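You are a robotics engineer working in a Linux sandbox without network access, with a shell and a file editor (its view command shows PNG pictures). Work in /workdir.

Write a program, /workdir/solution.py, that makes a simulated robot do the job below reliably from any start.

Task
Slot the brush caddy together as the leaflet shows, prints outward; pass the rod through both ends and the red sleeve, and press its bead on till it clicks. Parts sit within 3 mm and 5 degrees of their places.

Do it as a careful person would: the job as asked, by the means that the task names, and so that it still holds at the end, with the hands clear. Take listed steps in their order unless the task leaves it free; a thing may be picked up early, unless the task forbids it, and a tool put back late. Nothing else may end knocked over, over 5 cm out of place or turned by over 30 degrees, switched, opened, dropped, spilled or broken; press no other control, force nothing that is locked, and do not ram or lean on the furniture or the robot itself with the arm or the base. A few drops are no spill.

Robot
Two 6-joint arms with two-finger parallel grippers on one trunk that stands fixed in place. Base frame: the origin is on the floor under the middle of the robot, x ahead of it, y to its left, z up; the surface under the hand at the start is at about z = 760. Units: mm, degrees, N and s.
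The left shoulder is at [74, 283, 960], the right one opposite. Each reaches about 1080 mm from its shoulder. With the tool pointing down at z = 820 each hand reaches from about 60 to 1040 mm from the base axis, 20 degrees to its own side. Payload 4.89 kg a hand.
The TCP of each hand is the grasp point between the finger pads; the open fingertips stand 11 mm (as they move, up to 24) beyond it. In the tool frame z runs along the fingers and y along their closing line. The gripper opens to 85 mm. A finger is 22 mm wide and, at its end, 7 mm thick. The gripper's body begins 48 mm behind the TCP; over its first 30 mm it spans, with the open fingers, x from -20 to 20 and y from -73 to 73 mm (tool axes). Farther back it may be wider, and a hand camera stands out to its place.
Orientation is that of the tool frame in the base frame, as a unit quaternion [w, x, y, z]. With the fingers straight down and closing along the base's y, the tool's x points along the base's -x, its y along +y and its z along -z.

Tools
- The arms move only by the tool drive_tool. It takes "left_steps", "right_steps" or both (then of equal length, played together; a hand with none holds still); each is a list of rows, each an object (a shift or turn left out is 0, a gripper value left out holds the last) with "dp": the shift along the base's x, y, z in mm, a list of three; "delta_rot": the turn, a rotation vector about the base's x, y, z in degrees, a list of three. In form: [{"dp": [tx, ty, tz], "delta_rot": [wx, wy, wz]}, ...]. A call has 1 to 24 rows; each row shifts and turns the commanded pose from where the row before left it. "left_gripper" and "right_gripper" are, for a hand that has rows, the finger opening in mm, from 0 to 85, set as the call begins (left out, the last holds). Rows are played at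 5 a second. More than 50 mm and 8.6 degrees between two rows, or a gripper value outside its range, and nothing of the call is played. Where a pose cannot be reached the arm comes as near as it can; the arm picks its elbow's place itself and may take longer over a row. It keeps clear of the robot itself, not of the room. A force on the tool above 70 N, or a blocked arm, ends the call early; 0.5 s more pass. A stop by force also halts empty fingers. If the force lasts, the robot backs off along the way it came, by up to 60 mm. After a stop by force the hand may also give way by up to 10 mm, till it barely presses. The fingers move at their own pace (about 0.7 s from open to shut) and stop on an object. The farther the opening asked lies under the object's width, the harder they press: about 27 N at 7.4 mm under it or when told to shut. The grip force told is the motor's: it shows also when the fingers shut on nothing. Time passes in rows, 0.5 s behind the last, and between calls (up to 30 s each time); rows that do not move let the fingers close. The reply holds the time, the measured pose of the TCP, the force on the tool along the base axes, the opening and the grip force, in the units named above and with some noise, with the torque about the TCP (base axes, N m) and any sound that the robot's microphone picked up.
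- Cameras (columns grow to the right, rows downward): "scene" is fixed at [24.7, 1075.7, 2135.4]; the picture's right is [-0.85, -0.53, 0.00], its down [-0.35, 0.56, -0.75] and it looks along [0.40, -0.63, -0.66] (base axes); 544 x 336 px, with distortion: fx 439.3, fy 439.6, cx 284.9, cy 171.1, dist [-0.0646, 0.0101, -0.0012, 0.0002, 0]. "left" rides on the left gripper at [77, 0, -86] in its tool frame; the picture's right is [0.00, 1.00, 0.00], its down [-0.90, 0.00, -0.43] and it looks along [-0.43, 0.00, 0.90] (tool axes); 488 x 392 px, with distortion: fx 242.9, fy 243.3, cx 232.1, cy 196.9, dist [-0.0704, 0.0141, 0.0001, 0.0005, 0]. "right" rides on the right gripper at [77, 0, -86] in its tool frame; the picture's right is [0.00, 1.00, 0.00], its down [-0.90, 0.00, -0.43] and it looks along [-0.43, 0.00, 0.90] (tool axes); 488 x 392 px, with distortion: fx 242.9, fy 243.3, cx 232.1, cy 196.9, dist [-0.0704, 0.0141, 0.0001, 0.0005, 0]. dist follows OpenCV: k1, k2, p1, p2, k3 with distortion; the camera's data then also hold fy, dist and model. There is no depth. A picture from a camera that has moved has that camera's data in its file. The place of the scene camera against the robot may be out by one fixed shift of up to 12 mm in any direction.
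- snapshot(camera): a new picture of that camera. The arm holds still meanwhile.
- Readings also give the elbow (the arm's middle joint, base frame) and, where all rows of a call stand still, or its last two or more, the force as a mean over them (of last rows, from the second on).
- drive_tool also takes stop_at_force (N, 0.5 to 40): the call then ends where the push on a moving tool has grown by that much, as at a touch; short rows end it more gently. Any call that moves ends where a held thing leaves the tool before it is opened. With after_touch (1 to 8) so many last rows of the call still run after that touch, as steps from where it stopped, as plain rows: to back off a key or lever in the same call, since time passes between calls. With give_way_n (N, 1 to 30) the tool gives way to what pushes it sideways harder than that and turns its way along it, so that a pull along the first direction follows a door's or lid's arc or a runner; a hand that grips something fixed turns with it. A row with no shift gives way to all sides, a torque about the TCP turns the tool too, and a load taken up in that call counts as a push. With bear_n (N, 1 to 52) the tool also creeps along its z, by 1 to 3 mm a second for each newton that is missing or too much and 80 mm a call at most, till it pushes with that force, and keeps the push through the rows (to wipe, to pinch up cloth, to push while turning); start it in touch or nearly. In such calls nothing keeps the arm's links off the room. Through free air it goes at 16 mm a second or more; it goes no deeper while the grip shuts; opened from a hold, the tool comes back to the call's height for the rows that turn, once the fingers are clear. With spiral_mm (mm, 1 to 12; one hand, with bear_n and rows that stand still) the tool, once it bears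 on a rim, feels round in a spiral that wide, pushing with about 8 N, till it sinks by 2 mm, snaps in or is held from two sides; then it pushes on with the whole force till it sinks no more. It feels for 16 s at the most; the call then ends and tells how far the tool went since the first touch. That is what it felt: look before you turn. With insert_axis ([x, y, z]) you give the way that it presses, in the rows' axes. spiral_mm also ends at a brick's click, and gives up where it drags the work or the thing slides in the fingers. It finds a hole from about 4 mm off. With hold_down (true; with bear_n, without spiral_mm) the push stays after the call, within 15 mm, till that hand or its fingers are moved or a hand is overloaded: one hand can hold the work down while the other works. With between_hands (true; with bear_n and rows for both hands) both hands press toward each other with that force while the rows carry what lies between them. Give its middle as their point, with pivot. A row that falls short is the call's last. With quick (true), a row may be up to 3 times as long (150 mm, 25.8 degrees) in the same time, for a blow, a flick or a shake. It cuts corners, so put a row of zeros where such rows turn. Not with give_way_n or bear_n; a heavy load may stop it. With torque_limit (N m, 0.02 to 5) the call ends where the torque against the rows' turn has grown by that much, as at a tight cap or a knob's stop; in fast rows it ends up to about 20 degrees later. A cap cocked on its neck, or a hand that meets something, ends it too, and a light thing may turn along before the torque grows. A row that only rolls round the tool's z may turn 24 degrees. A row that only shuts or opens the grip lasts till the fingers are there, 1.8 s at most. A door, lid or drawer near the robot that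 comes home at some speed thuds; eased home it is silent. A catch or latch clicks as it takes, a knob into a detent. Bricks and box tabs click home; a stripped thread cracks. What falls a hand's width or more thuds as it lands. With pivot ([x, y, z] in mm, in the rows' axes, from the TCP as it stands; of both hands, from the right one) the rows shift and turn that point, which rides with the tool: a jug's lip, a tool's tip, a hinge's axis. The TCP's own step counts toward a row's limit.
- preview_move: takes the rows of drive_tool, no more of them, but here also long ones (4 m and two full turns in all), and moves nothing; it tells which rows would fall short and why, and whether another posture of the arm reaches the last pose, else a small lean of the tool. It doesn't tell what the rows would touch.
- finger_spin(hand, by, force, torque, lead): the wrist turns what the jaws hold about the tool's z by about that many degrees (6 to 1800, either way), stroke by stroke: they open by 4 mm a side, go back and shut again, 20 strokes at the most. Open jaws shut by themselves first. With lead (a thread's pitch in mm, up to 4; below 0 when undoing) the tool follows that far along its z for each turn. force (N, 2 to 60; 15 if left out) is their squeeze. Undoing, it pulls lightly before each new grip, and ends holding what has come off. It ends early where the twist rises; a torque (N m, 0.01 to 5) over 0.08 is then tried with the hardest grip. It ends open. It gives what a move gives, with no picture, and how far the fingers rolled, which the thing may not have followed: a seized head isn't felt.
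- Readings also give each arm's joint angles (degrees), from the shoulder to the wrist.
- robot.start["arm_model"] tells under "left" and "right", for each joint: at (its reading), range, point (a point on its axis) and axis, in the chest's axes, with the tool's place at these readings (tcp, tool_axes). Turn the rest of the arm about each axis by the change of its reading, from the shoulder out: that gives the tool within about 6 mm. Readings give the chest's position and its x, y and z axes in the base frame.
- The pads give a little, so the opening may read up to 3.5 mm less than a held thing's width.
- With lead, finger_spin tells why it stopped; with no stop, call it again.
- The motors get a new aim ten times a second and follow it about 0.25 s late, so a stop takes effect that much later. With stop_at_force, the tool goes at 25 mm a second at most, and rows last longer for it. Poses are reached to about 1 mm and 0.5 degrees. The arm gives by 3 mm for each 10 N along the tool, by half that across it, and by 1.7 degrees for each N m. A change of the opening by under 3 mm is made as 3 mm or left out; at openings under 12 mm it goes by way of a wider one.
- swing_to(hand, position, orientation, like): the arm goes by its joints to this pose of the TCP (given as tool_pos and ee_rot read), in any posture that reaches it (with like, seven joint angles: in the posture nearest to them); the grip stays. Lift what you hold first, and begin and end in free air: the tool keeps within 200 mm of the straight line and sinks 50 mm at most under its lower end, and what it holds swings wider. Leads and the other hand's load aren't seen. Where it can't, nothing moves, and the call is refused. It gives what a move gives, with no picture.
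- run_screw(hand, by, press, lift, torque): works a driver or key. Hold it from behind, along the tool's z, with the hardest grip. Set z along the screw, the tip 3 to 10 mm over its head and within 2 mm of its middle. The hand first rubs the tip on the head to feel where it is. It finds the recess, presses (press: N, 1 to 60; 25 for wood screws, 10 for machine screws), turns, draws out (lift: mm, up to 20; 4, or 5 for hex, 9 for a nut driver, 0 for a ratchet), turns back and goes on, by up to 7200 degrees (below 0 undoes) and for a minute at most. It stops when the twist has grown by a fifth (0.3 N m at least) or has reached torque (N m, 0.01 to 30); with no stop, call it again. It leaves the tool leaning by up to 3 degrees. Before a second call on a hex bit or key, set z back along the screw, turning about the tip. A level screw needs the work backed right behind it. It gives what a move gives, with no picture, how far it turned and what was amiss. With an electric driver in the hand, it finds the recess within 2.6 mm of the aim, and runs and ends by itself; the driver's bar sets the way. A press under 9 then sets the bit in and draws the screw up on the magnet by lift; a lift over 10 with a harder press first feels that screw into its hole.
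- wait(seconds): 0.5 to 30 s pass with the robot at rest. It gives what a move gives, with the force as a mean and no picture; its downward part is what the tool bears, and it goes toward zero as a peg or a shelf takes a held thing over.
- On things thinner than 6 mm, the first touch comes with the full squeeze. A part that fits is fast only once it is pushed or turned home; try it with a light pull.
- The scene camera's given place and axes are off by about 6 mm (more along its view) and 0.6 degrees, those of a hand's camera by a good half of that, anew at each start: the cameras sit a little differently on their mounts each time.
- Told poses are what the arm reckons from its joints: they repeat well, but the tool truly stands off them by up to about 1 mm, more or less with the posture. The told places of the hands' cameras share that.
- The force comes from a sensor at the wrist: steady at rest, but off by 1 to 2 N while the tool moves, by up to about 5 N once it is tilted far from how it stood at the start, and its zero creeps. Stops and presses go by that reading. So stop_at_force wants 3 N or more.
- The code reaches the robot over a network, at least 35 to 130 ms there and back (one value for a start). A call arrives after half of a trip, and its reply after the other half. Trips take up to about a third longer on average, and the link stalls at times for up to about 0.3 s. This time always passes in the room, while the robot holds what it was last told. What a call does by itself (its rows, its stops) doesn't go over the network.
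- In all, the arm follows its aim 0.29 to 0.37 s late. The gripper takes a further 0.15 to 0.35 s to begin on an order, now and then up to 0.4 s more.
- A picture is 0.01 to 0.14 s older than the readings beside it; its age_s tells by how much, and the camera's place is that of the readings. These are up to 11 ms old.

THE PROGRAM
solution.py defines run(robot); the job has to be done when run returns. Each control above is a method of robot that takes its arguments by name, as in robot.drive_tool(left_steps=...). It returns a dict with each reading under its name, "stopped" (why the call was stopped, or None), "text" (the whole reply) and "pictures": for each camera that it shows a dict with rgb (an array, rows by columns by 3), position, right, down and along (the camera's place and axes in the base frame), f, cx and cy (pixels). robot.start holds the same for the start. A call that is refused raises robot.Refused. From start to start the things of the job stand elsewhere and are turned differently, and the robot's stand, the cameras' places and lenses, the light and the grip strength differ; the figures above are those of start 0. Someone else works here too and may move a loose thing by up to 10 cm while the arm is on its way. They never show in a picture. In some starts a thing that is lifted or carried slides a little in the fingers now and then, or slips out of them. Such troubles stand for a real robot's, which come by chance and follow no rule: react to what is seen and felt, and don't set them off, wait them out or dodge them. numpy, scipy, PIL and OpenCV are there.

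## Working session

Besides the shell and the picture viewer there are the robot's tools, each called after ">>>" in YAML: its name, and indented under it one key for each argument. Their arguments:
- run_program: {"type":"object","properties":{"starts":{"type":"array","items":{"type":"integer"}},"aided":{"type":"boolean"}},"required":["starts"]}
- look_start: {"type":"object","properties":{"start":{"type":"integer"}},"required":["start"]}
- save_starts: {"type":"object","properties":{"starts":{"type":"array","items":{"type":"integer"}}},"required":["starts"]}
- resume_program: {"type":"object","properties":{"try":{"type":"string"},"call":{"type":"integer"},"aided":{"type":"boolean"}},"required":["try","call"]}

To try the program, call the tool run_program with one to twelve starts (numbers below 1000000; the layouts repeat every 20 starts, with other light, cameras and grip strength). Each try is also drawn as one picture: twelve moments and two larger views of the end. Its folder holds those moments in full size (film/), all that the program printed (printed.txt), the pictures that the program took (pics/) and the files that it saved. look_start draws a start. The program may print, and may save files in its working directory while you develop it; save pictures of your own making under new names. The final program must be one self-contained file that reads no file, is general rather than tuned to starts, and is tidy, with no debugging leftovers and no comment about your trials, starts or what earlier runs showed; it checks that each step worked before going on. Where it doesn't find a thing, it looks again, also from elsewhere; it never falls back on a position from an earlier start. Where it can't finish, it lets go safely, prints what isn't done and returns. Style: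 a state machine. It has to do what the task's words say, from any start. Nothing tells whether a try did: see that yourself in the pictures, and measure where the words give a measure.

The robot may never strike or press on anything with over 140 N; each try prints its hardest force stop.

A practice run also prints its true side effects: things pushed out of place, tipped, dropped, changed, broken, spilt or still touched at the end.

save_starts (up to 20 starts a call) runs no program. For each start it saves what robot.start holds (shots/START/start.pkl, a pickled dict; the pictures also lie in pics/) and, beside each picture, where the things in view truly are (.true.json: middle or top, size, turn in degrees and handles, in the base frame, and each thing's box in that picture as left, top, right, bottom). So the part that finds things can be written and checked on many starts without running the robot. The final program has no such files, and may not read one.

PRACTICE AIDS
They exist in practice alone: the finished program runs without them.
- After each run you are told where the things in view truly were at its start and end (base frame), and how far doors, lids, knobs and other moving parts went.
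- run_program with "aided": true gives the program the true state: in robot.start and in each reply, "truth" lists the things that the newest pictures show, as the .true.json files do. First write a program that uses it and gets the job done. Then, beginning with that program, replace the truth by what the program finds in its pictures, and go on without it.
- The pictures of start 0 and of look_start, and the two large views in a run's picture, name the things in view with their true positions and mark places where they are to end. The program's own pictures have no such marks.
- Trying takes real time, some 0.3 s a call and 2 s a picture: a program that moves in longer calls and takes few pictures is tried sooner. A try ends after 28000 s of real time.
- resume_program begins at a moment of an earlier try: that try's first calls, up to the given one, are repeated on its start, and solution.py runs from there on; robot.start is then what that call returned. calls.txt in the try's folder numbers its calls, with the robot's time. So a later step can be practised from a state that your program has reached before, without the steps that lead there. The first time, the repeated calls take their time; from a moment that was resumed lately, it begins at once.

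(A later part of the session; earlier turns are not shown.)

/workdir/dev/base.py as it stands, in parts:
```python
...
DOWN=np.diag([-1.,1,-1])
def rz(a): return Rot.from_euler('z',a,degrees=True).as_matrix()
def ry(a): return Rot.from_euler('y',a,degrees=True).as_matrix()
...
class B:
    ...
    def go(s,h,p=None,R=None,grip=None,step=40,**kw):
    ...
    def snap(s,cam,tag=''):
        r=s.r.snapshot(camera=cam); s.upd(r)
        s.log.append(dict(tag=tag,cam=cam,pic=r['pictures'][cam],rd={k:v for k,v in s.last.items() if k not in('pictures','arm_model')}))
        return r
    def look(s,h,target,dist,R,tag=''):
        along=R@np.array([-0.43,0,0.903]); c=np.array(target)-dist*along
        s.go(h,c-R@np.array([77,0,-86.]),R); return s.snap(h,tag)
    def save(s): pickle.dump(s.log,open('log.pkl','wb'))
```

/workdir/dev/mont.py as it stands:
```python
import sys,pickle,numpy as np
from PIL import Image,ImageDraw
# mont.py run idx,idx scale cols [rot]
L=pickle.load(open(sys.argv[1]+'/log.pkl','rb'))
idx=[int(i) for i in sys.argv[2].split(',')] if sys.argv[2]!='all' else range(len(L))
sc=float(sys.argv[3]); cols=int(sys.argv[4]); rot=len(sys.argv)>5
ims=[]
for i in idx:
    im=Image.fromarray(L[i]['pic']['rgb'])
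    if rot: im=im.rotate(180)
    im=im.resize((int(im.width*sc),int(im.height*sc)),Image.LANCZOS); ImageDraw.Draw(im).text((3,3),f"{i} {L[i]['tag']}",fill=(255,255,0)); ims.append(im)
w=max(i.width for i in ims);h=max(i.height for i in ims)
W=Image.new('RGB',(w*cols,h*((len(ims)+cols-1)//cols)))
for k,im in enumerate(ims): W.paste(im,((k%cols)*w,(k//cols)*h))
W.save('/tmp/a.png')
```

View /tmp/b.png

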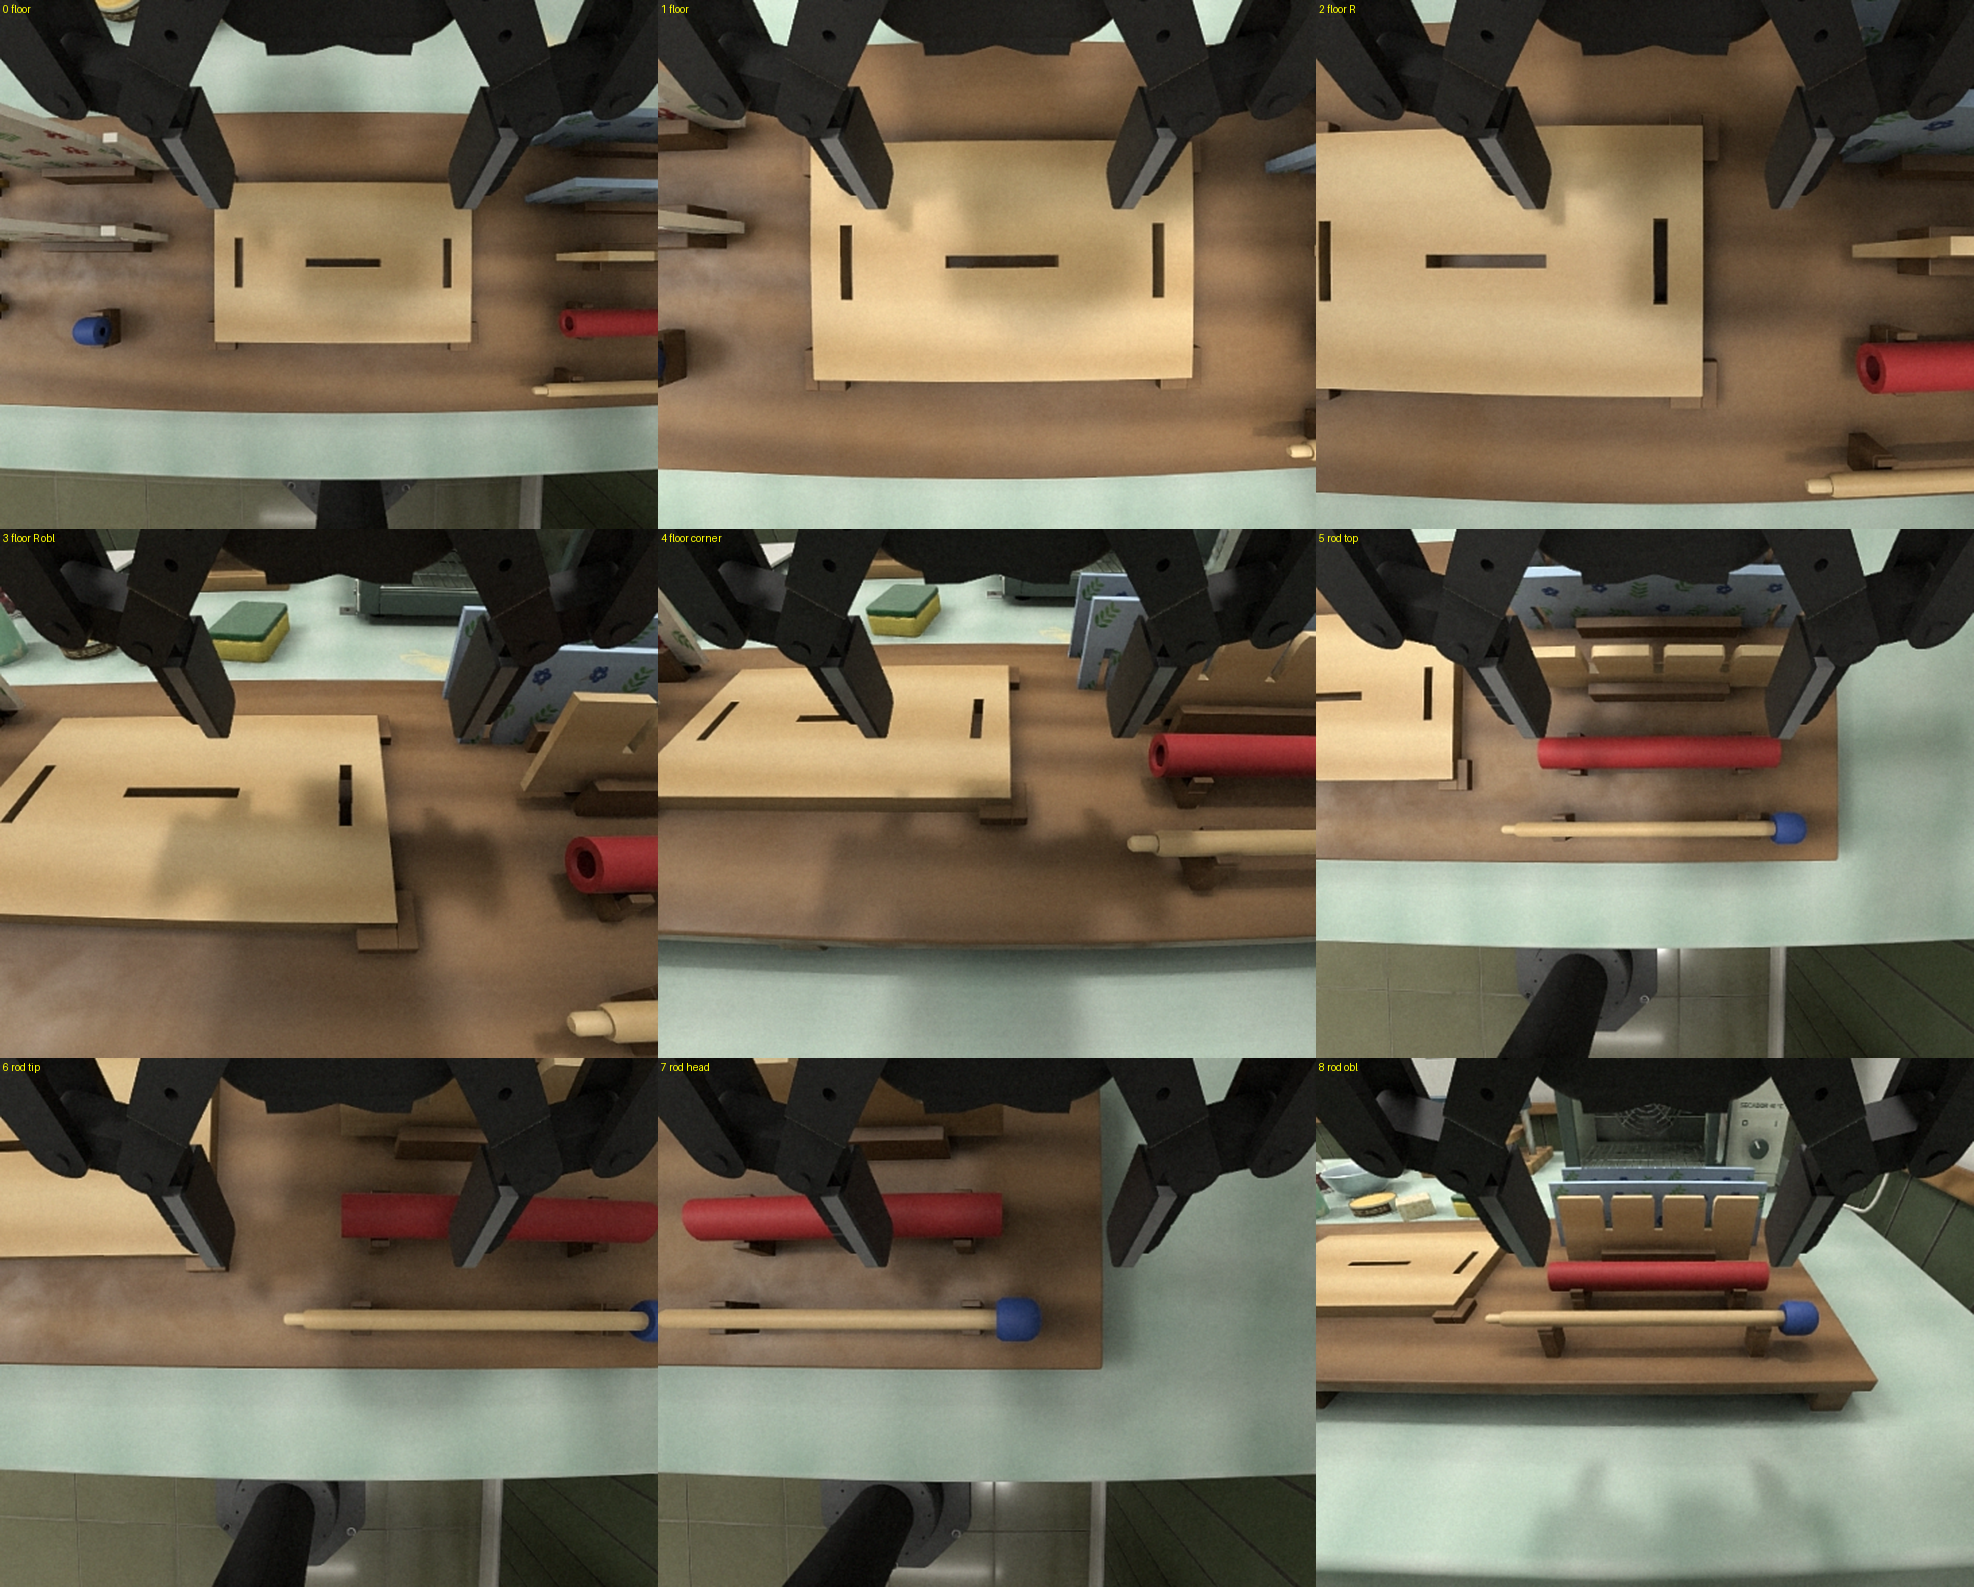

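View /tmp/a.png

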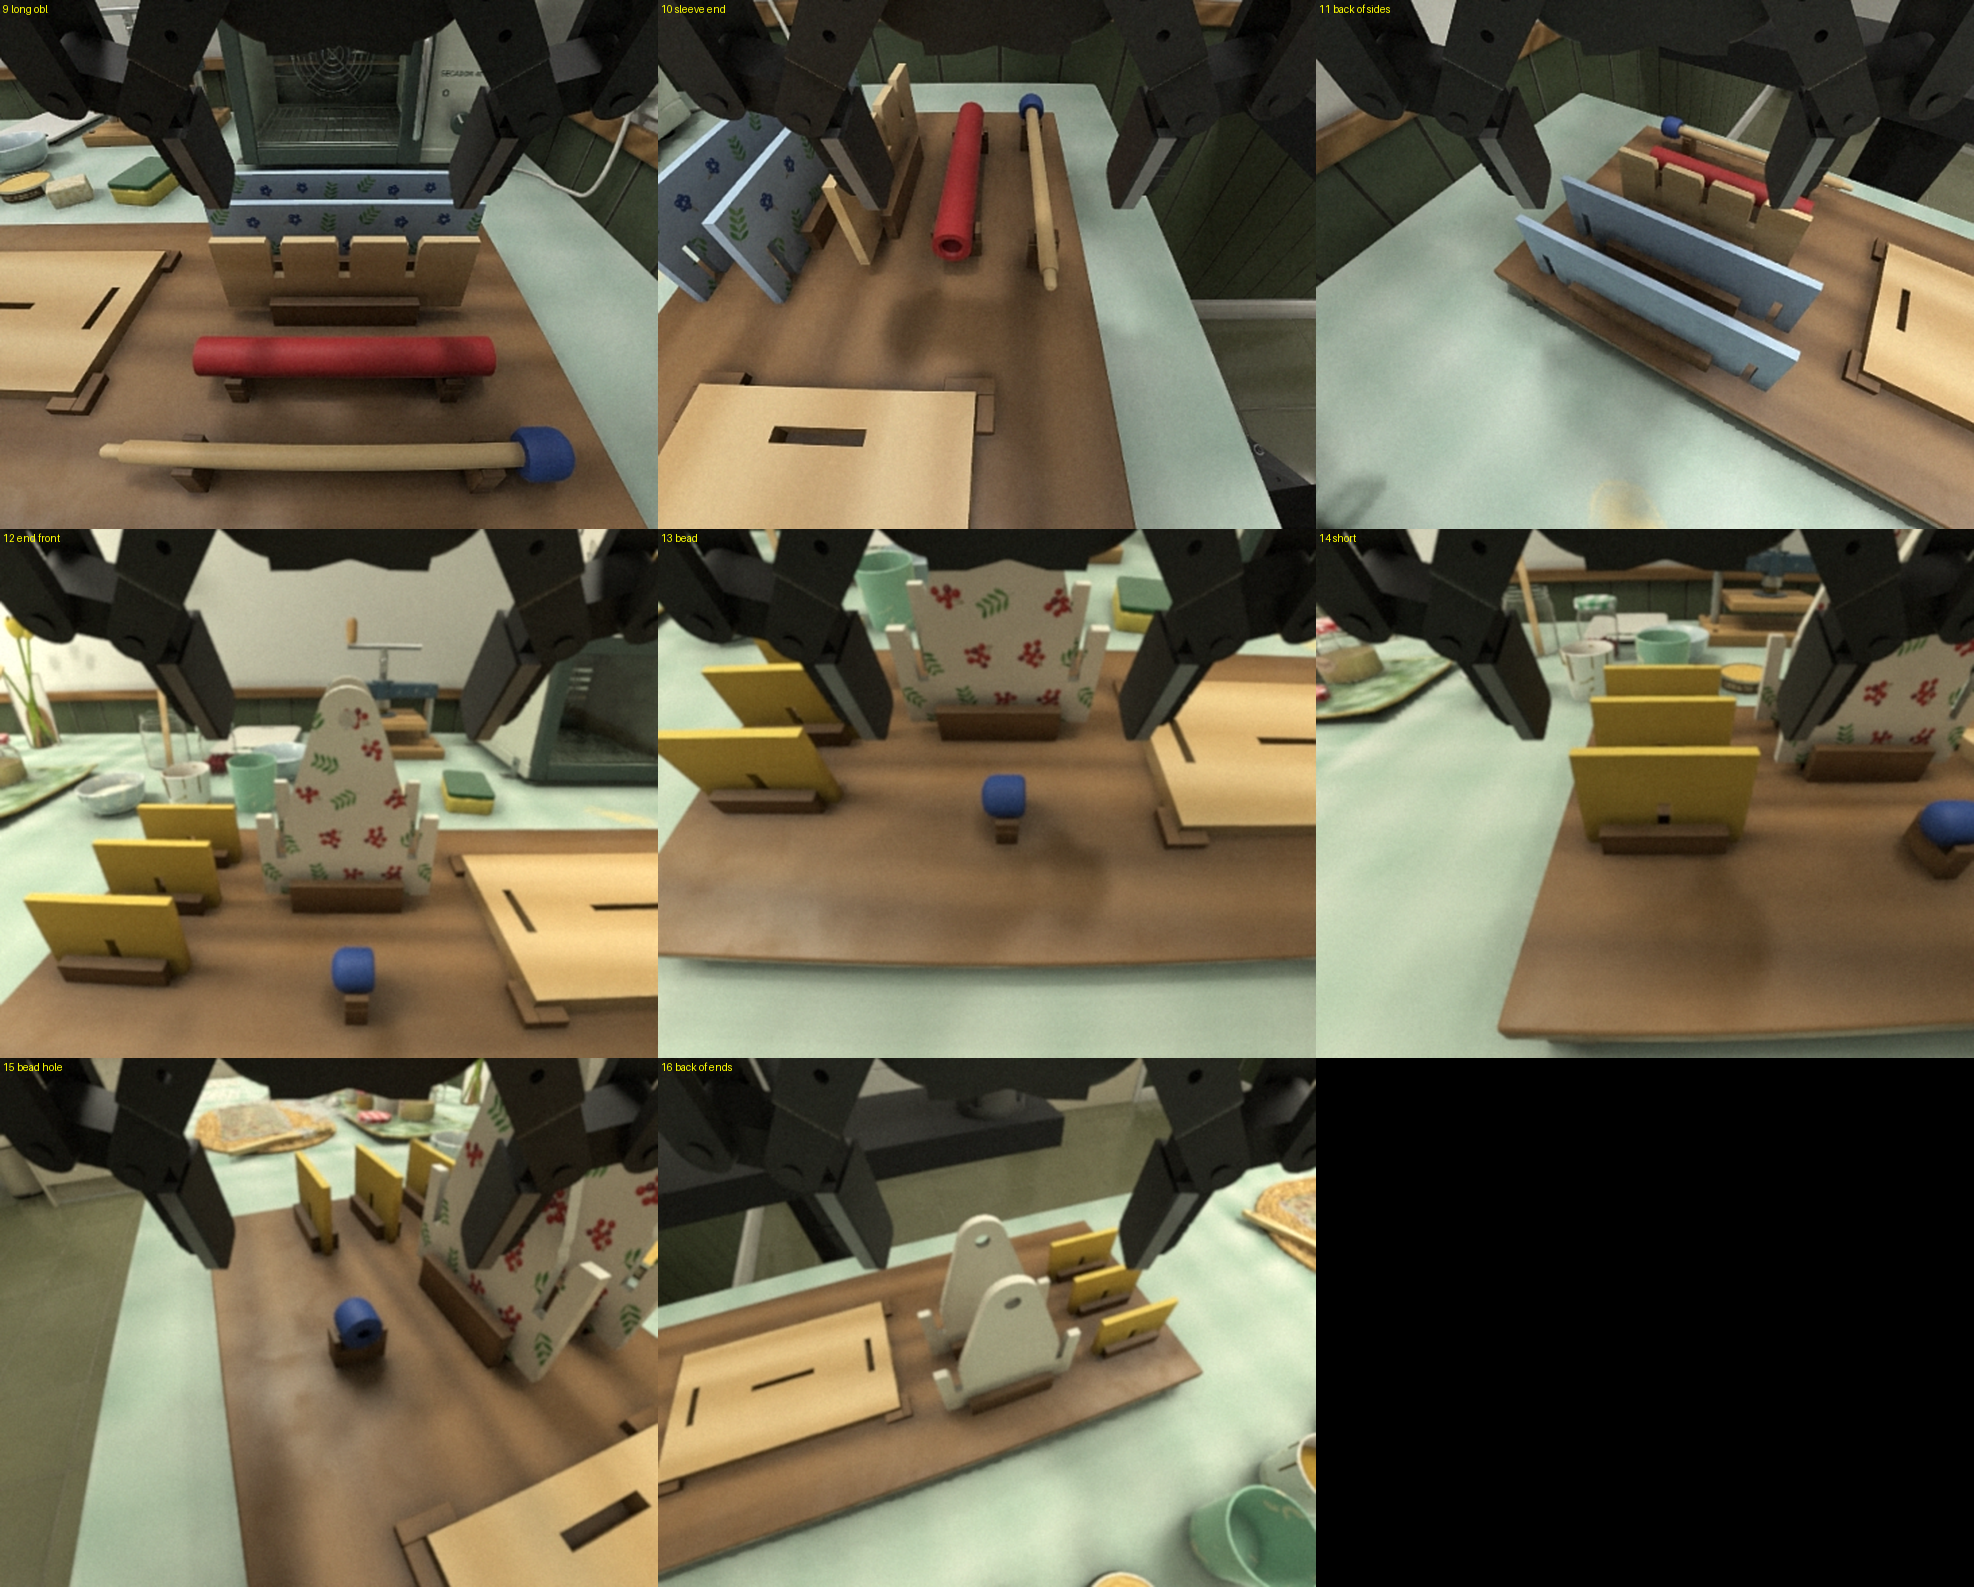

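```bash
cd /workdir; cat > dev/e3.py <<'E'
def run(robot):
    b=B(robot)
    T=lambda tilt,yaw=0: rz(yaw)@ry(-tilt)@DOWN
    def pick(h,p,yaw):
        p=np.array(p,float)
        b.go(h,[p[0],p[1],1040],T(0,yaw),grip=26)
        b.go(h,p+[0,0,40]); b.snap(h,'above')
        b.go(h,p,step=15); b.snap(h,'at')
        b.go(h,grip=0); b.go(h); b.snap(h,'grip')
        b.go(h,p+[0,0,30],step=8);b.go(h,p+[0,0,120])
    def put(h,p,yaw):
        p=np.array(p,float)
        b.go(h,[p[0],p[1],max(1040,p[2]+60)],T(0,yaw))
        b.go(h,p+[0,0,35]); r=b.go(h,p+[0,0,-2],step=5,stop_at_force=6);print(r['text'][:300])
        b.go(h,grip=26); b.go(h); b.go(h,[p[0],p[1],1060])
    # left hand holds, right hand looks
    b.go('right',[450,-250,1120])
    p=[640,225,948]
    pick('left',p,-90)
    b.go('left',[640,100,1080],T(0,-90))
    b.go('left',[640,60,1080],T(0,0)); b.snap('left','held')
    b.look('right',[640,60,1010],190,T(50,90),'end')
    b.look('right',[640,60,1100],260,T(50,90),'gripper')
    b.look('right',[640,60,1100],280,T(50,50),'gripper')
    b.go('right',[560,-200,1120],T(0,0))
    b.go('left',[640,100,1080],T(0,-90))
    put('left',p,-90)
    p=[580,360,856]
    pick('left',p,-90)
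    b.go('left',[580,360,1080]);b.go('left',[640,60,1080],T(0,0)); b.snap('left','held')
    b.look('right',[640,60,1050],150,T(50,90),'short')
    b.go('right',[560,-200,1120],T(0,0))
    b.go('left',[640,100,1080],T(0,-90))
    put('left',p,-90)
    b.go('left',[600,300,1120],T(0,0))
    for p,tag in (([625,-220,867],'long'),([675,-240,864],'side')):
        pick('right',p,90)
        b.go('right',[620,-200,1080]);b.go('right',[620,-60,1080],T(0,0))
        b.look('left',[620,-60,1050],160,T(50,-90),tag)
        b.look('left',[620,-60,1050],200,T(50,-90),tag)
        b.go('left',[600,300,1120])
        put('right',p,90)
    b.save()
E
cat dev/base.py dev/e3.py > solution.py
```

```text
(no output)
```

>>> run_program:
  starts: [0]

```text
start 0: the program ran to its end; ended at 144 s after 98 calls; force stops 0; side effects: none; picture: runs/004_start0/film.png
truly, at the start (base frame, mm): berry end panel middle [700.0, 225.0, 878.0], turned -90.0 degrees; berry end panel middle [640.0, 225.0, 878.0], turned -90.0 degrees; long divider middle [625.0, -240.0, 833.0], turned -90.0 degrees; flower side panel middle [725.0, -240.0, 832.0], turned -90.0 degrees; flower side panel middle [675.0, -240.0, 832.0], turned -90.0 degrees; short divider middle [690.0, 360.0, 828.0], turned -90.0 degrees; short divider middle [635.0, 360.0, 828.0], turned -90.0 degrees; short divider middle [580.0, 360.0, 828.0], turned -90.0 degrees; handle sleeve middle [572.0, -240.0, 825.0], turned 5.0 degrees; handle rod middle [519.0, -236.0, 827.0], turned 180.0 degrees; handle bead middle [565.0, 222.0, 825.0], turned 91.0 degrees; mixing cup middle [882.0, 358.0, 795.0], turned -90.0 degrees; paint cup middle [870.0, 450.0, 790.0], turned -90.0 degrees; caddy floor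 middle [620.0, 20.0, 806.0], turned -90.0 degrees; caddy work board middle [620.0, 20.0, 793.0], turned -90.0 degrees; wax tin middle [900.0, 245.0, 770.0], turned -90.0 degrees
truly, at the end (base frame, mm): berry end panel middle [700.0, 225.0, 878.0], turned -90.0 degrees; berry end panel middle [640.0, 226.0, 878.0], turned -90.0 degrees; long divider middle [625.0, -238.0, 833.0], turned -90.0 degrees; flower side panel middle [725.0, -240.0, 832.0], turned -90.0 degrees; flower side panel middle [675.0, -241.0, 832.0], turned -90.0 degrees; short divider middle [690.0, 360.0, 828.0], turned -90.0 degrees; short divider middle [635.0, 360.0, 828.0], turned -90.0 degrees; short divider middle [629.0, 108.0, 840.0], turned -15.0 degrees; handle sleeve middle [572.0, -240.0, 825.0], turned -4.0 degrees; handle rod middle [519.0, -236.0, 827.0], turned 180.0 degrees; drying box door middle [951.0, -226.0, 887.0], turned to 0.0 degrees (shut 0.0, open 110.0); caddy floor middle [620.0, 20.0, 806.0], turned -90.0 degrees; caddy work board middle [620.0, 20.0, 793.0], turned -90.0 degrees; drying box knob middle [944.0, -404.0, 840.0], turned to -35.0 degrees (shut -35.0, open 35.0); leaflet middle [1080.0, -265.0, 1133.0], turned -90.0 degrees; mixing cup middle [882.0, 358.0, 795.0], turned -90.0 degrees
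truly, parts that move: drying box door turns from 0 (shut) to 110 (open) degrees: 0 at the start, 0 to 0 on the way, 0 at the end; drying box knob turns from -35 (shut) to 35 (open) degrees: -35 at the start, -35 to -35 on the way, -35 at the end
 -0.1] gap 5.9 25.9 t 119.3 [4.2, 29.1, 0.0, 96.1, 125.1, 89.9, -86.0]
right go [ 675. -240.  894.] err [-0.5  0.3  0.2] [-0.   -0.    0.16] F [-0.1, 0.0, -1.2] gap 5.9 25.8 t 121.0 [4.2, 26.8, 0.0, 94.5, 121.2, 89.9, -86.0]
right go [ 675. -240.  984.] err [-0.2  0.2 -0.1] [-0.08  0.08  0.  ] F [0.1, -0.1, -0.7] gap 5.9 25.1 t 122.4 [4.2, 21.6, 0.0, 87.6, 109.2, 89.9, -86.0]
right go [ 620. -200. 1080.] err [-0.4 -0.1 -0.2] [-0.08 -0.08  0.  ] F [0.2, -0.3, -1.1] gap 5.9 25.7 t 123.8 [8.6, 13.3, 0.0, 84.3, 97.5, 90.0, -81.7]
right go [ 620.  -60. 1080.] err [0.7 0.7 0.2] [0.11 0.   0.  ] F [0.3, -0.5, -0.9] gap 5.9 25.4 t 126.9 [21.1, 22.4, 0.0, 72.1, 94.5, 89.9, 21.1]
left go [ 620.   -20.5 1093.9] err [ 0.2 -0.1  0.4] [ 0.06  0.22 -0.1 ] F [-0.9, 1.3, 0.8] gap 26.0 0.1 t 129.5 [11.9, 18.8, 0.0, 91.5, 123.7, 41.4, -72.0]
left go [ 620.    18.3 1103.9] err [ 0.3  0.1 -0.2] [-0.2   0.03  0.07] F [-0.5, 0.7, 1.0] gap 26.0 0.1 t 130.9 [8.2, 15.8, 0.0, 93.1, 118.6, 40.5, -77.3]
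left go [ 600.  300. 1120.] err [ 0.1 -0.9  0.2] [ 0.07 -0.07  0.03] F [-1.1, 0.3, 0.8] gap 26.0 0.0 t 133.4 [-21.1, 6.6, 0.0, 93.3, 76.6, 44.1, -121.1]
right go [ 675. -240. 1040.] err [-0.7  0.4  0. ] [ 0.16 -0.16 -0.16] F [-0.1, 0.1, -0.7] gap 5.9 25.8 t 136.5 [4.2, 19.5, 0.0, 82.1, 101.7, 89.8, -85.6]
right go [ 675. -240.  899.] err [0.5 0.1 0.9] [ 0.    0.   -0.16] F [0.2, -0.1, -0.6] gap 5.9 25.7 t 138.1 [4.2, 26.4, 0.0, 94.2, 120.6, 89.9, -85.5]
STOP stopped in row 6 (right hand): the force on the tool changed by as much as was asked; the commanded pose now lies on the row's line, as far along as the tool got
right go [ 675. -240.  862.] err [ 0.6  0.3 19.7] [-0.08  0.08  0.  ] F [0.1, -0.1, 0.6] gap 5.9 25.7 t 140.0 [4.2, 27.7, 0.0, 95.2, 123.0, 89.9, -85.5]
time: 140.0
left_tool_pos: [600.3, 299.0, 1120.2]
left_ee_rot: [0.299, 0.641, 0.64, -0.3]
left_wrist_force: [-0.6, 0.1, 0.7]
left_moment: [0.1, -0.1, 0.17]
left_finger_gap: 26.0
left_finger_force: 0.1
left_joint angles: [-21.1, 6.7, 0.0, 93.2, 76.5, 44.3, -121.0]
left_elbow: [109.1, 431.0, 1382.1]
r
right go [ 675.6 -239.7  881.7] err [-1.  -0.5 -0.3] [0. 0. 0.] F [0.1, -0.1, -0.6] gap 26.0 0.0 t 141.3 [4.2, 27.6, 0.0, 95.3, 123.1, 89.9, -85.5]
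right go [ 674.6 -240.2  881.4] err [0. 0. 0.] [0. 0. 0.] F [-0.1, -0.1, -0.3] gap 26.0 0.0 t 142.3 [4.2, 27.6, 0.0, 95.3, 123.1, 89.9, -85.5]
right go [ 675. -240. 1060.] err [0.2 0.2 0.4] [0. 0. 0.] F [0.0, 0.0, -0.6] gap 26.0 0.1 t 144.0 [4.2, 19.0, 0.0, 79.7, 98.9, 89.9, -85.5]
```

```bash
cd /workdir; grep -E "^(left|right) go|STOP" runs/004_start0/printed.txt | cut -c1-150 | head -60; python3 dev/mont.py runs/004_start0 all 1 5 r
```

```text
right go [ 450. -250. 1120.] err [-0.7  0.4 -0.1] [ 0.11 -0.23 -0.  ] F [0.1, -0.4, -0.4] gap 85.1 0.0 t 1.3 [5.1, -12.1, 0.0, 104.2, 92.2, 89.8, 5.2]
left go [ 640.  225. 1040.] err [ 0.4  0.2 -0.8] [-0.08 -0.24 -0.  ] F [0.3, 0.4, 0.2] gap 26.0 0.0 t 4.5 [5.9, 15.6, 0.0, 87.4, 103.3, 89.9, -84.2]
left go [640. 225. 988.] err [-0.7  0.6 -0.2] [-0.08  0.24 -0.  ] F [0.5, 0.1, 0.3] gap 26.0 0.0 t 5.7 [5.8, 17.5, 0.0, 92.7, 110.3, 89.9, -84.1]
left go [640. 225. 948.] err [ 0.3 -0.1  0.2] [0. 0. 0.] F [-0.1, 0.3, 0.1] gap 26.0 0.0 t 7.1 [5.9, 19.8, 0.0, 95.9, 115.7, 89.9, -84.1]
left go [640.3 224.9 948.2] err [-0.1  0.  -0.2] [0. 0. 0.] F [-0.3, 0.4, 0.5] gap 5.9 25.8 t 8.6 [5.9, 19.8, 0.0, 95.9, 115.7, 89.9, -84.1]
left go [640.2 224.9 948. ] err [0. 0. 0.] [0. 0. 0.] F [0.1, 0.1, 0.5] gap 5.9 25.6 t 9.6 [5.9, 19.8, 0.0, 95.9, 115.7, 89.9, -84.1]
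left go [640. 225. 978.] err [ 0.1 -0.1  0.6] [0. 0. 0.] F [0.5, 0.2, -0.7] gap 5.9 25.7 t 11.2 [5.9, 18.1, 0.0, 93.4, 111.5, 89.9, -84.1]
left go [ 640.  225. 1068.] err [ 0.2 -0.2 -1. ] [0. 0. 0.] F [0.7, 0.1, -0.4] gap 5.9 25.4 t 12.6 [5.9, 15.0, 0.0, 84.1, 99.1, 89.9, -84.1]
left go [ 640.  100. 1080.] err [-0.5 -0.4  0.5] [0.16 0.   0.08] F [0.2, 0.2, -0.1] gap 5.9 26.1 t 14.2 [17.3, 21.8, 0.0, 72.8, 94.7, 90.2, -72.6]
left go [ 640.   60. 1080.] err [-0.3  0.5  0.8] [ 0.11  0.   -0.34] F [0.1, 0.6, -0.2] gap 5.9 26.0 t 17.3 [20.5, 24.7, 0.0, 68.7, 93.4, 90.1, 20.3]
right go [ 640.    -8.6 1061.4] err [-0.5 -0.6  0.5] [-0.02 -0.18  0.19] F [1.5, 0.5, -0.3] gap 85.1 0.1 t 20.8 [8.8, 20.7, 0.0, 93.1, 124.0, 40.8, -7
right go [ 640.   -76.3 1169. ] err [-0.3  0.   0. ] [-0.13  0.07 -0.15] F [1.7, 0.8, -0.3] gap 85.1 0.0 t 22.5 [2.4, 13.3, 0.0, 84.6, 100.7, 40.1, -8
right go [ 539.9  -59.3 1174. ] err [ 0.1 -0.3 -0.4] [ 0.38 -0.35 -0.06] F [0.6, 0.3, -2.1] gap 85.1 0.0 t 24.4 [12.6, -6.1, 0.0, 114.6, 152.5, 62.1, 
right go [ 560. -200. 1120.] err [ 0.  -0.1  0. ] [ 0.11  0.23 -0.11] F [-0.1, -0.1, -0.3] gap 85.1 0.0 t 27.2 [9.5, 5.2, 0.0, 87.9, 92.9, 89.8, 9.6]
left go [ 640.  100. 1080.] err [-1.   0.3 -1.1] [-0.24  0.08  0.32] F [0.5, 0.0, -0.5] gap 5.9 25.9 t 30.4 [17.1, 21.7, 0.0, 73.2, 94.9, 89.8, -72.5]
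left go [ 640.  225. 1040.] err [-0.1 -0.1  0.7] [ 0.49  0.   -0.08] F [0.2, -0.4, -0.3] gap 5.9 26.0 t 32.0 [6.1, 15.7, 0.0, 87.0, 102.7, 90.4, -84.0
left go [640. 225. 983.] err [ 0.4 -0.4  0. ] [0. 0. 0.] F [0.8, -0.1, -0.5] gap 5.9 26.2 t 33.2 [6.1, 18.0, 0.0, 92.8, 110.8, 90.4, -84.0]
STOP stopped in row 8 (left hand): the force on the tool changed by as much as was asked; the commanded pose now lies on the row's line, as far along 
left go [640. 225. 946.] err [0.8 0.3 7.5] [-0.08  0.08  0.  ] F [0.1, 0.4, 1.6] gap 5.9 26.2 t 35.5 [6.0, 19.6, 0.0, 95.2, 114.7, 90.3, -84.0]
left go [640.8 225.3 953.5] err [0. 0. 0.] [0. 0. 0.] F [0.6, 0.1, 0.6] gap 26.0 0.0 t 36.9 [6.0, 19.6, 0.0, 95.2, 114.7, 90.4, -84.0]
left go [640.8 225.3 953.5] err [0. 0. 0.] [0. 0. 0.] F [0.5, 0.3, 0.5] gap 26.0 0.0 t 37.8 [6.0, 19.6, 0.0, 95.2, 114.7, 90.4, -84.0]
left go [ 640.  225. 1060.] err [-0.3 -0.2  0.3] [ 0.08 -0.08 -0.  ] F [0.3, 0.0, -0.2] gap 26.0 0.1 t 39.2 [6.1, 15.2, 0.0, 84.8, 99.9, 90.4, -84.0]
left go [ 580.  360. 1040.] err [-0.2  0.1 -0.2] [-0.24 -0.24 -0.16] F [0.5, 0.5, 0.3] gap 26.0 0.0 t 40.8 [-8.3, 3.6, 0.0, 101.6, 105.3, 89.8, -98.4]
left go [580. 360. 896.] err [ 0.7  0.6 -0.3] [0.24 0.24 0.08] F [0.8, 0.3, 0.6] gap 26.0 0.1 t 42.3 [-8.3, 12.8, 0.0, 114.4, 127.2, 90.0, -98.4]
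left go [580. 360. 856.] err [-0.2 -0.1  0.5] [-0.   -0.16  0.  ] F [-0.1, -0.2, 0.5] gap 26.0 0.0 t 43.9 [-8.3, 16.5, 0.0, 116.9, 133.4, 90.0, -98.4]
left go [579.8 359.9 856.5] err [-0.1  0.   0. ] [0. 0. 0.] F [0.1, 0.2, 0.4] gap 5.9 26.4 t 45.3 [-8.3, 16.5, 0.0, 116.9, 133.5, 90.0, -98.4]
left go [579.7 359.9 856.5] err [0. 0. 0.] [0. 0. 0.] F [-0.1, -0.1, 0.3] gap 5.9 26.1 t 46.3 [-8.3, 16.5, 0.0, 116.9, 133.5, 90.0, -98.4]
left go [580. 360. 886.] err [ 0.  -0.2 -0.3] [-0.32  0.32 -0.08] F [0.2, 0.3, -0.2] gap 5.9 26.1 t 48.0 [-8.4, 13.7, 0.0, 114.9, 128.3, 89.8, -98.5]
left go [580. 360. 976.] err [ 0.1  0.1 -0.2] [ 0.    0.16 -0.  ] F [0.6, 0.5, -0.5] gap 5.9 25.6 t 49.4 [-8.4, 6.9, 0.0, 107.8, 114.4, 89.8, -98.5]
left go [ 580.  360. 1080.] err [0.2 0.1 0.2] [-0.   -0.16  0.  ] F [0.6, -0.1, 0.1] gap 5.9 25.5 t 50.7 [-8.4, 2.7, 0.0, 96.4, 98.8, 89.8, -98.5]
STOP stopped in row 12 (left hand): the held thing left the tool; the commanded pose is now the measured one
left go [ 640.   60. 1080.] err [-0.1  0.4  0.2] [0.23 0.   0.  ] F [0.5, 0.3, 0.2] gap 0.0 21.9 t 53.8 [20.6, 24.8, 0.0, 68.7, 93.5, 90.2, 20.6]
right go [ 640.    30.2 1091.4] err [ 0.1 -0.1 -0.2] [-0.24  0.11 -0.04] F [1.8, 0.3, -0.6] gap 85.1 0.0 t 57.2 [12.4, 21.8, 0.0, 87.9, 124.0, 41.7, -
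right go [ 560. -200. 1120.] err [-0.5 -0.1 -0.1] [ 0.23 -0.46  0.11] F [0.3, 0.1, -0.3] gap 85.1 0.0 t 60.7 [9.5, 4.8, 0.0, 88.6, 93.9, 89.8, 9.4]
left go [ 640.  100. 1080.] err [-0.4 -0.2 -0.5] [ 0.   -0.16  0.32] F [0.7, 0.4, 0.2] gap 0.0 21.9 t 63.9 [17.3, 21.7, 0.0, 73.2, 95.0, 90.1, -72.5]
left go [ 580.  360. 1040.] err [0.4 0.3 0.6] [-0.16 -0.   -0.32] F [0.0, 0.0, 0.2] gap 0.0 21.9 t 66.1 [-8.3, 3.8, 0.0, 101.2, 105.0, 89.9, -98.6]
left go [580. 360. 891.] err [-0.5 -0.4 -0.2] [ 0.24  0.08 -0.  ] F [0.5, 0.0, 0.5] gap 0.0 21.9 t 67.6 [-8.2, 13.1, 0.0, 114.7, 127.8, 90.1, -98.5]
left go [580. 360. 854.] err [0.5 0.  0.7] [0. 0. 0.] F [0.0, 0.4, 0.5] gap 0.0 21.9 t 70.0 [-8.2, 16.8, 0.0, 116.8, 133.5, 90.1, -98.5]
left go [580.5 360.  854.7] err [0. 0. 0.] [0. 0. 0.] F [0.5, 0.4, 0.8] gap 26.0 0.0 t 71.6 [-8.2, 16.8, 0.0, 116.8, 133.5, 90.1, -98.5]
left go [580.5 360.  854.7] err [0. 0. 0.] [0. 0. 0.] F [0.3, 0.7, 0.8] gap 26.0 0.0 t 72.5 [-8.2, 16.8, 0.0, 116.8, 133.5, 90.1, -98.5]
left go [ 580.  360. 1060.] err [-0.2 -0.5 -0.3] [ 0.08 -0.08 -0.  ] F [0.8, 0.0, -0.4] gap 26.0 0.1 t 74.5 [-8.2, 3.1, 0.0, 99.1, 102.2, 90.1, -98.4]
left go [ 600.  300. 1120.] err [ 0.1 -0.3 -0.4] [ 0.34 -0.11  0.23] F [0.3, 0.7, -0.3] gap 26.0 0.0 t 77.7 [-1.3, 6.1, 0.0, 87.0, 93.2, 90.4, -1.1]
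right go [ 625. -220. 1040.] err [ 0.6 -0.3 -0.7] [ 0.08 -0.41 -0.32] F [0.3, -0.1, -0.5] gap 25.5 0.0 t 80.8 [6.5, 13.9, 0.0, 89.7, 104.0, 89.9, -83.
right go [ 625. -220.  907.] err [-1.1  0.1  0.4] [ 0.    0.   -0.08] F [-0.2, 0.0, -0.2] gap 25.5 0.0 t 82.4 [6.6, 20.7, 0.0, 101.6, 122.7, 90.0, -83
right go [ 625. -220.  867.] err [ 0.8 -0.1 -0.3] [0. 0. 0.] F [-0.1, 0.0, -0.2] gap 25.5 0.1 t 83.9 [6.5, 24.1, 0.0, 103.7, 128.2, 90.0, -83.1]
right go [ 625.8 -220.1  866.7] err [-0.3  0.1 -0.2] [0.   0.16 0.08] F [-2.3, 0.2, -0.1] gap 5.9 25.6 t 85.5 [6.5, 24.1, 0.0, 103.7, 128.0, 89.9, -83
right go [ 625.5 -220.   866.5] err [0. 0. 0.] [0. 0. 0.] F [-2.3, 0.1, -0.3] gap 5.9 25.4 t 86.6 [6.5, 24.1, 0.0, 103.7, 128.0, 90.0, -83.2]
right go [ 625. -220.  897.] err [ 0.6  0.  -0.3] [0. 0. 0.] F [-0.6, 0.1, -1.0] gap 5.9 25.8 t 88.3 [6.5, 21.7, 0.0, 101.9, 123.8, 90.0, -83.2]
right go [ 625. -220.  987.] err [-0.3  0.3  0.4] [0. 0. 0.] F [0.1, -0.1, -1.0] gap 5.9 25.3 t 89.7 [6.6, 15.9, 0.0, 95.0, 111.1, 90.0, -83.1]
right go [ 620. -200. 1080.] err [-0.6  0.   0.2] [0. 0. 0.] F [0.1, -0.3, -0.6] gap 5.9 25.6 t 91.0 [8.6, 13.1, 0.0, 84.6, 98.0, 90.0, -81.2]
right go [ 620.  -60. 1080.] err [1.3 0.1 0. ] [-0.11  0.23  0.34] F [-0.2, -0.5, -0.6] gap 5.9 25.3 t 94.2 [21.1, 22.6, 0.0, 71.8, 94.1, 90.0, 20.7]
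left go [ 620.   -20.5 1093.9] err [ 0.3  0.8 -0.6] [-0.05  0.11 -0.14] F [-0.4, 0.9, 0.7] gap 26.0 0.0 t 97.7 [11.8, 18.7, 0.0, 91.7, 123.9, 41.3, -7
left go [ 620.    18.3 1103.9] err [-0.3 -0.2  0.5] [-0.12  0.04 -0.11] F [-0.9, 0.6, 0.6] gap 26.0 0.0 t 98.8 [8.2, 15.8, 0.0, 93.0, 118.4, 40.6, -77
left go [ 600.  300. 1120.] err [-0.5 -0.5 -0.5] [-0.07  0.07 -0.03] F [-1.2, 0.3, 1.3] gap 26.0 0.1 t 101.2 [-21.2, 6.6, 0.0, 93.3, 76.5, 44.3, -121.
right go [ 625. -220. 1040.] err [ 0.6 -0.5  0. ] [ 0.08 -0.08 -0.16] F [-0.2, 0.1, -0.6] gap 5.9 25.3 t 104.4 [6.5, 14.0, 0.0, 89.4, 103.4, 89.9, -83
right go [ 625. -220.  902.] err [-0.9 -0.2  0.2] [ 0.    0.   -0.16] F [0.2, -0.5, -0.2] gap 5.9 26.0 t 106.0 [6.6, 21.1, 0.0, 101.7, 122.9, 89.9, -8
STOP stopped in row 8 (right hand): the force on the tool changed by as much as was asked; the commanded pose now lies on the row's line, as far along
right go [ 625. -220.  865.] err [-0.3  0.2  6.5] [-0.   -0.    0.16] F [0.7, 0.3, -0.5] gap 5.9 25.9 t 108.3 [6.5, 23.6, 0.0, 103.4, 127.1, 89.9, -83
right go [ 624.7 -219.8  871.5] err [0.1 0.  0.4] [0. 0. 0.] F [0.3, 0.2, -0.1] gap 26.0 0.0 t 109.8 [6.6, 23.6, 0.0, 103.3, 127.0, 89.9, -83.2]
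right go [ 624.8 -219.8  871.9] err [0. 0. 0.] [0. 0. 0.] F [0.2, 0.0, 0.0] gap 26.0 0.1 t 110.8 [6.6, 23.6, 0.0, 103.3, 127.0, 89.9, -83.2]
```

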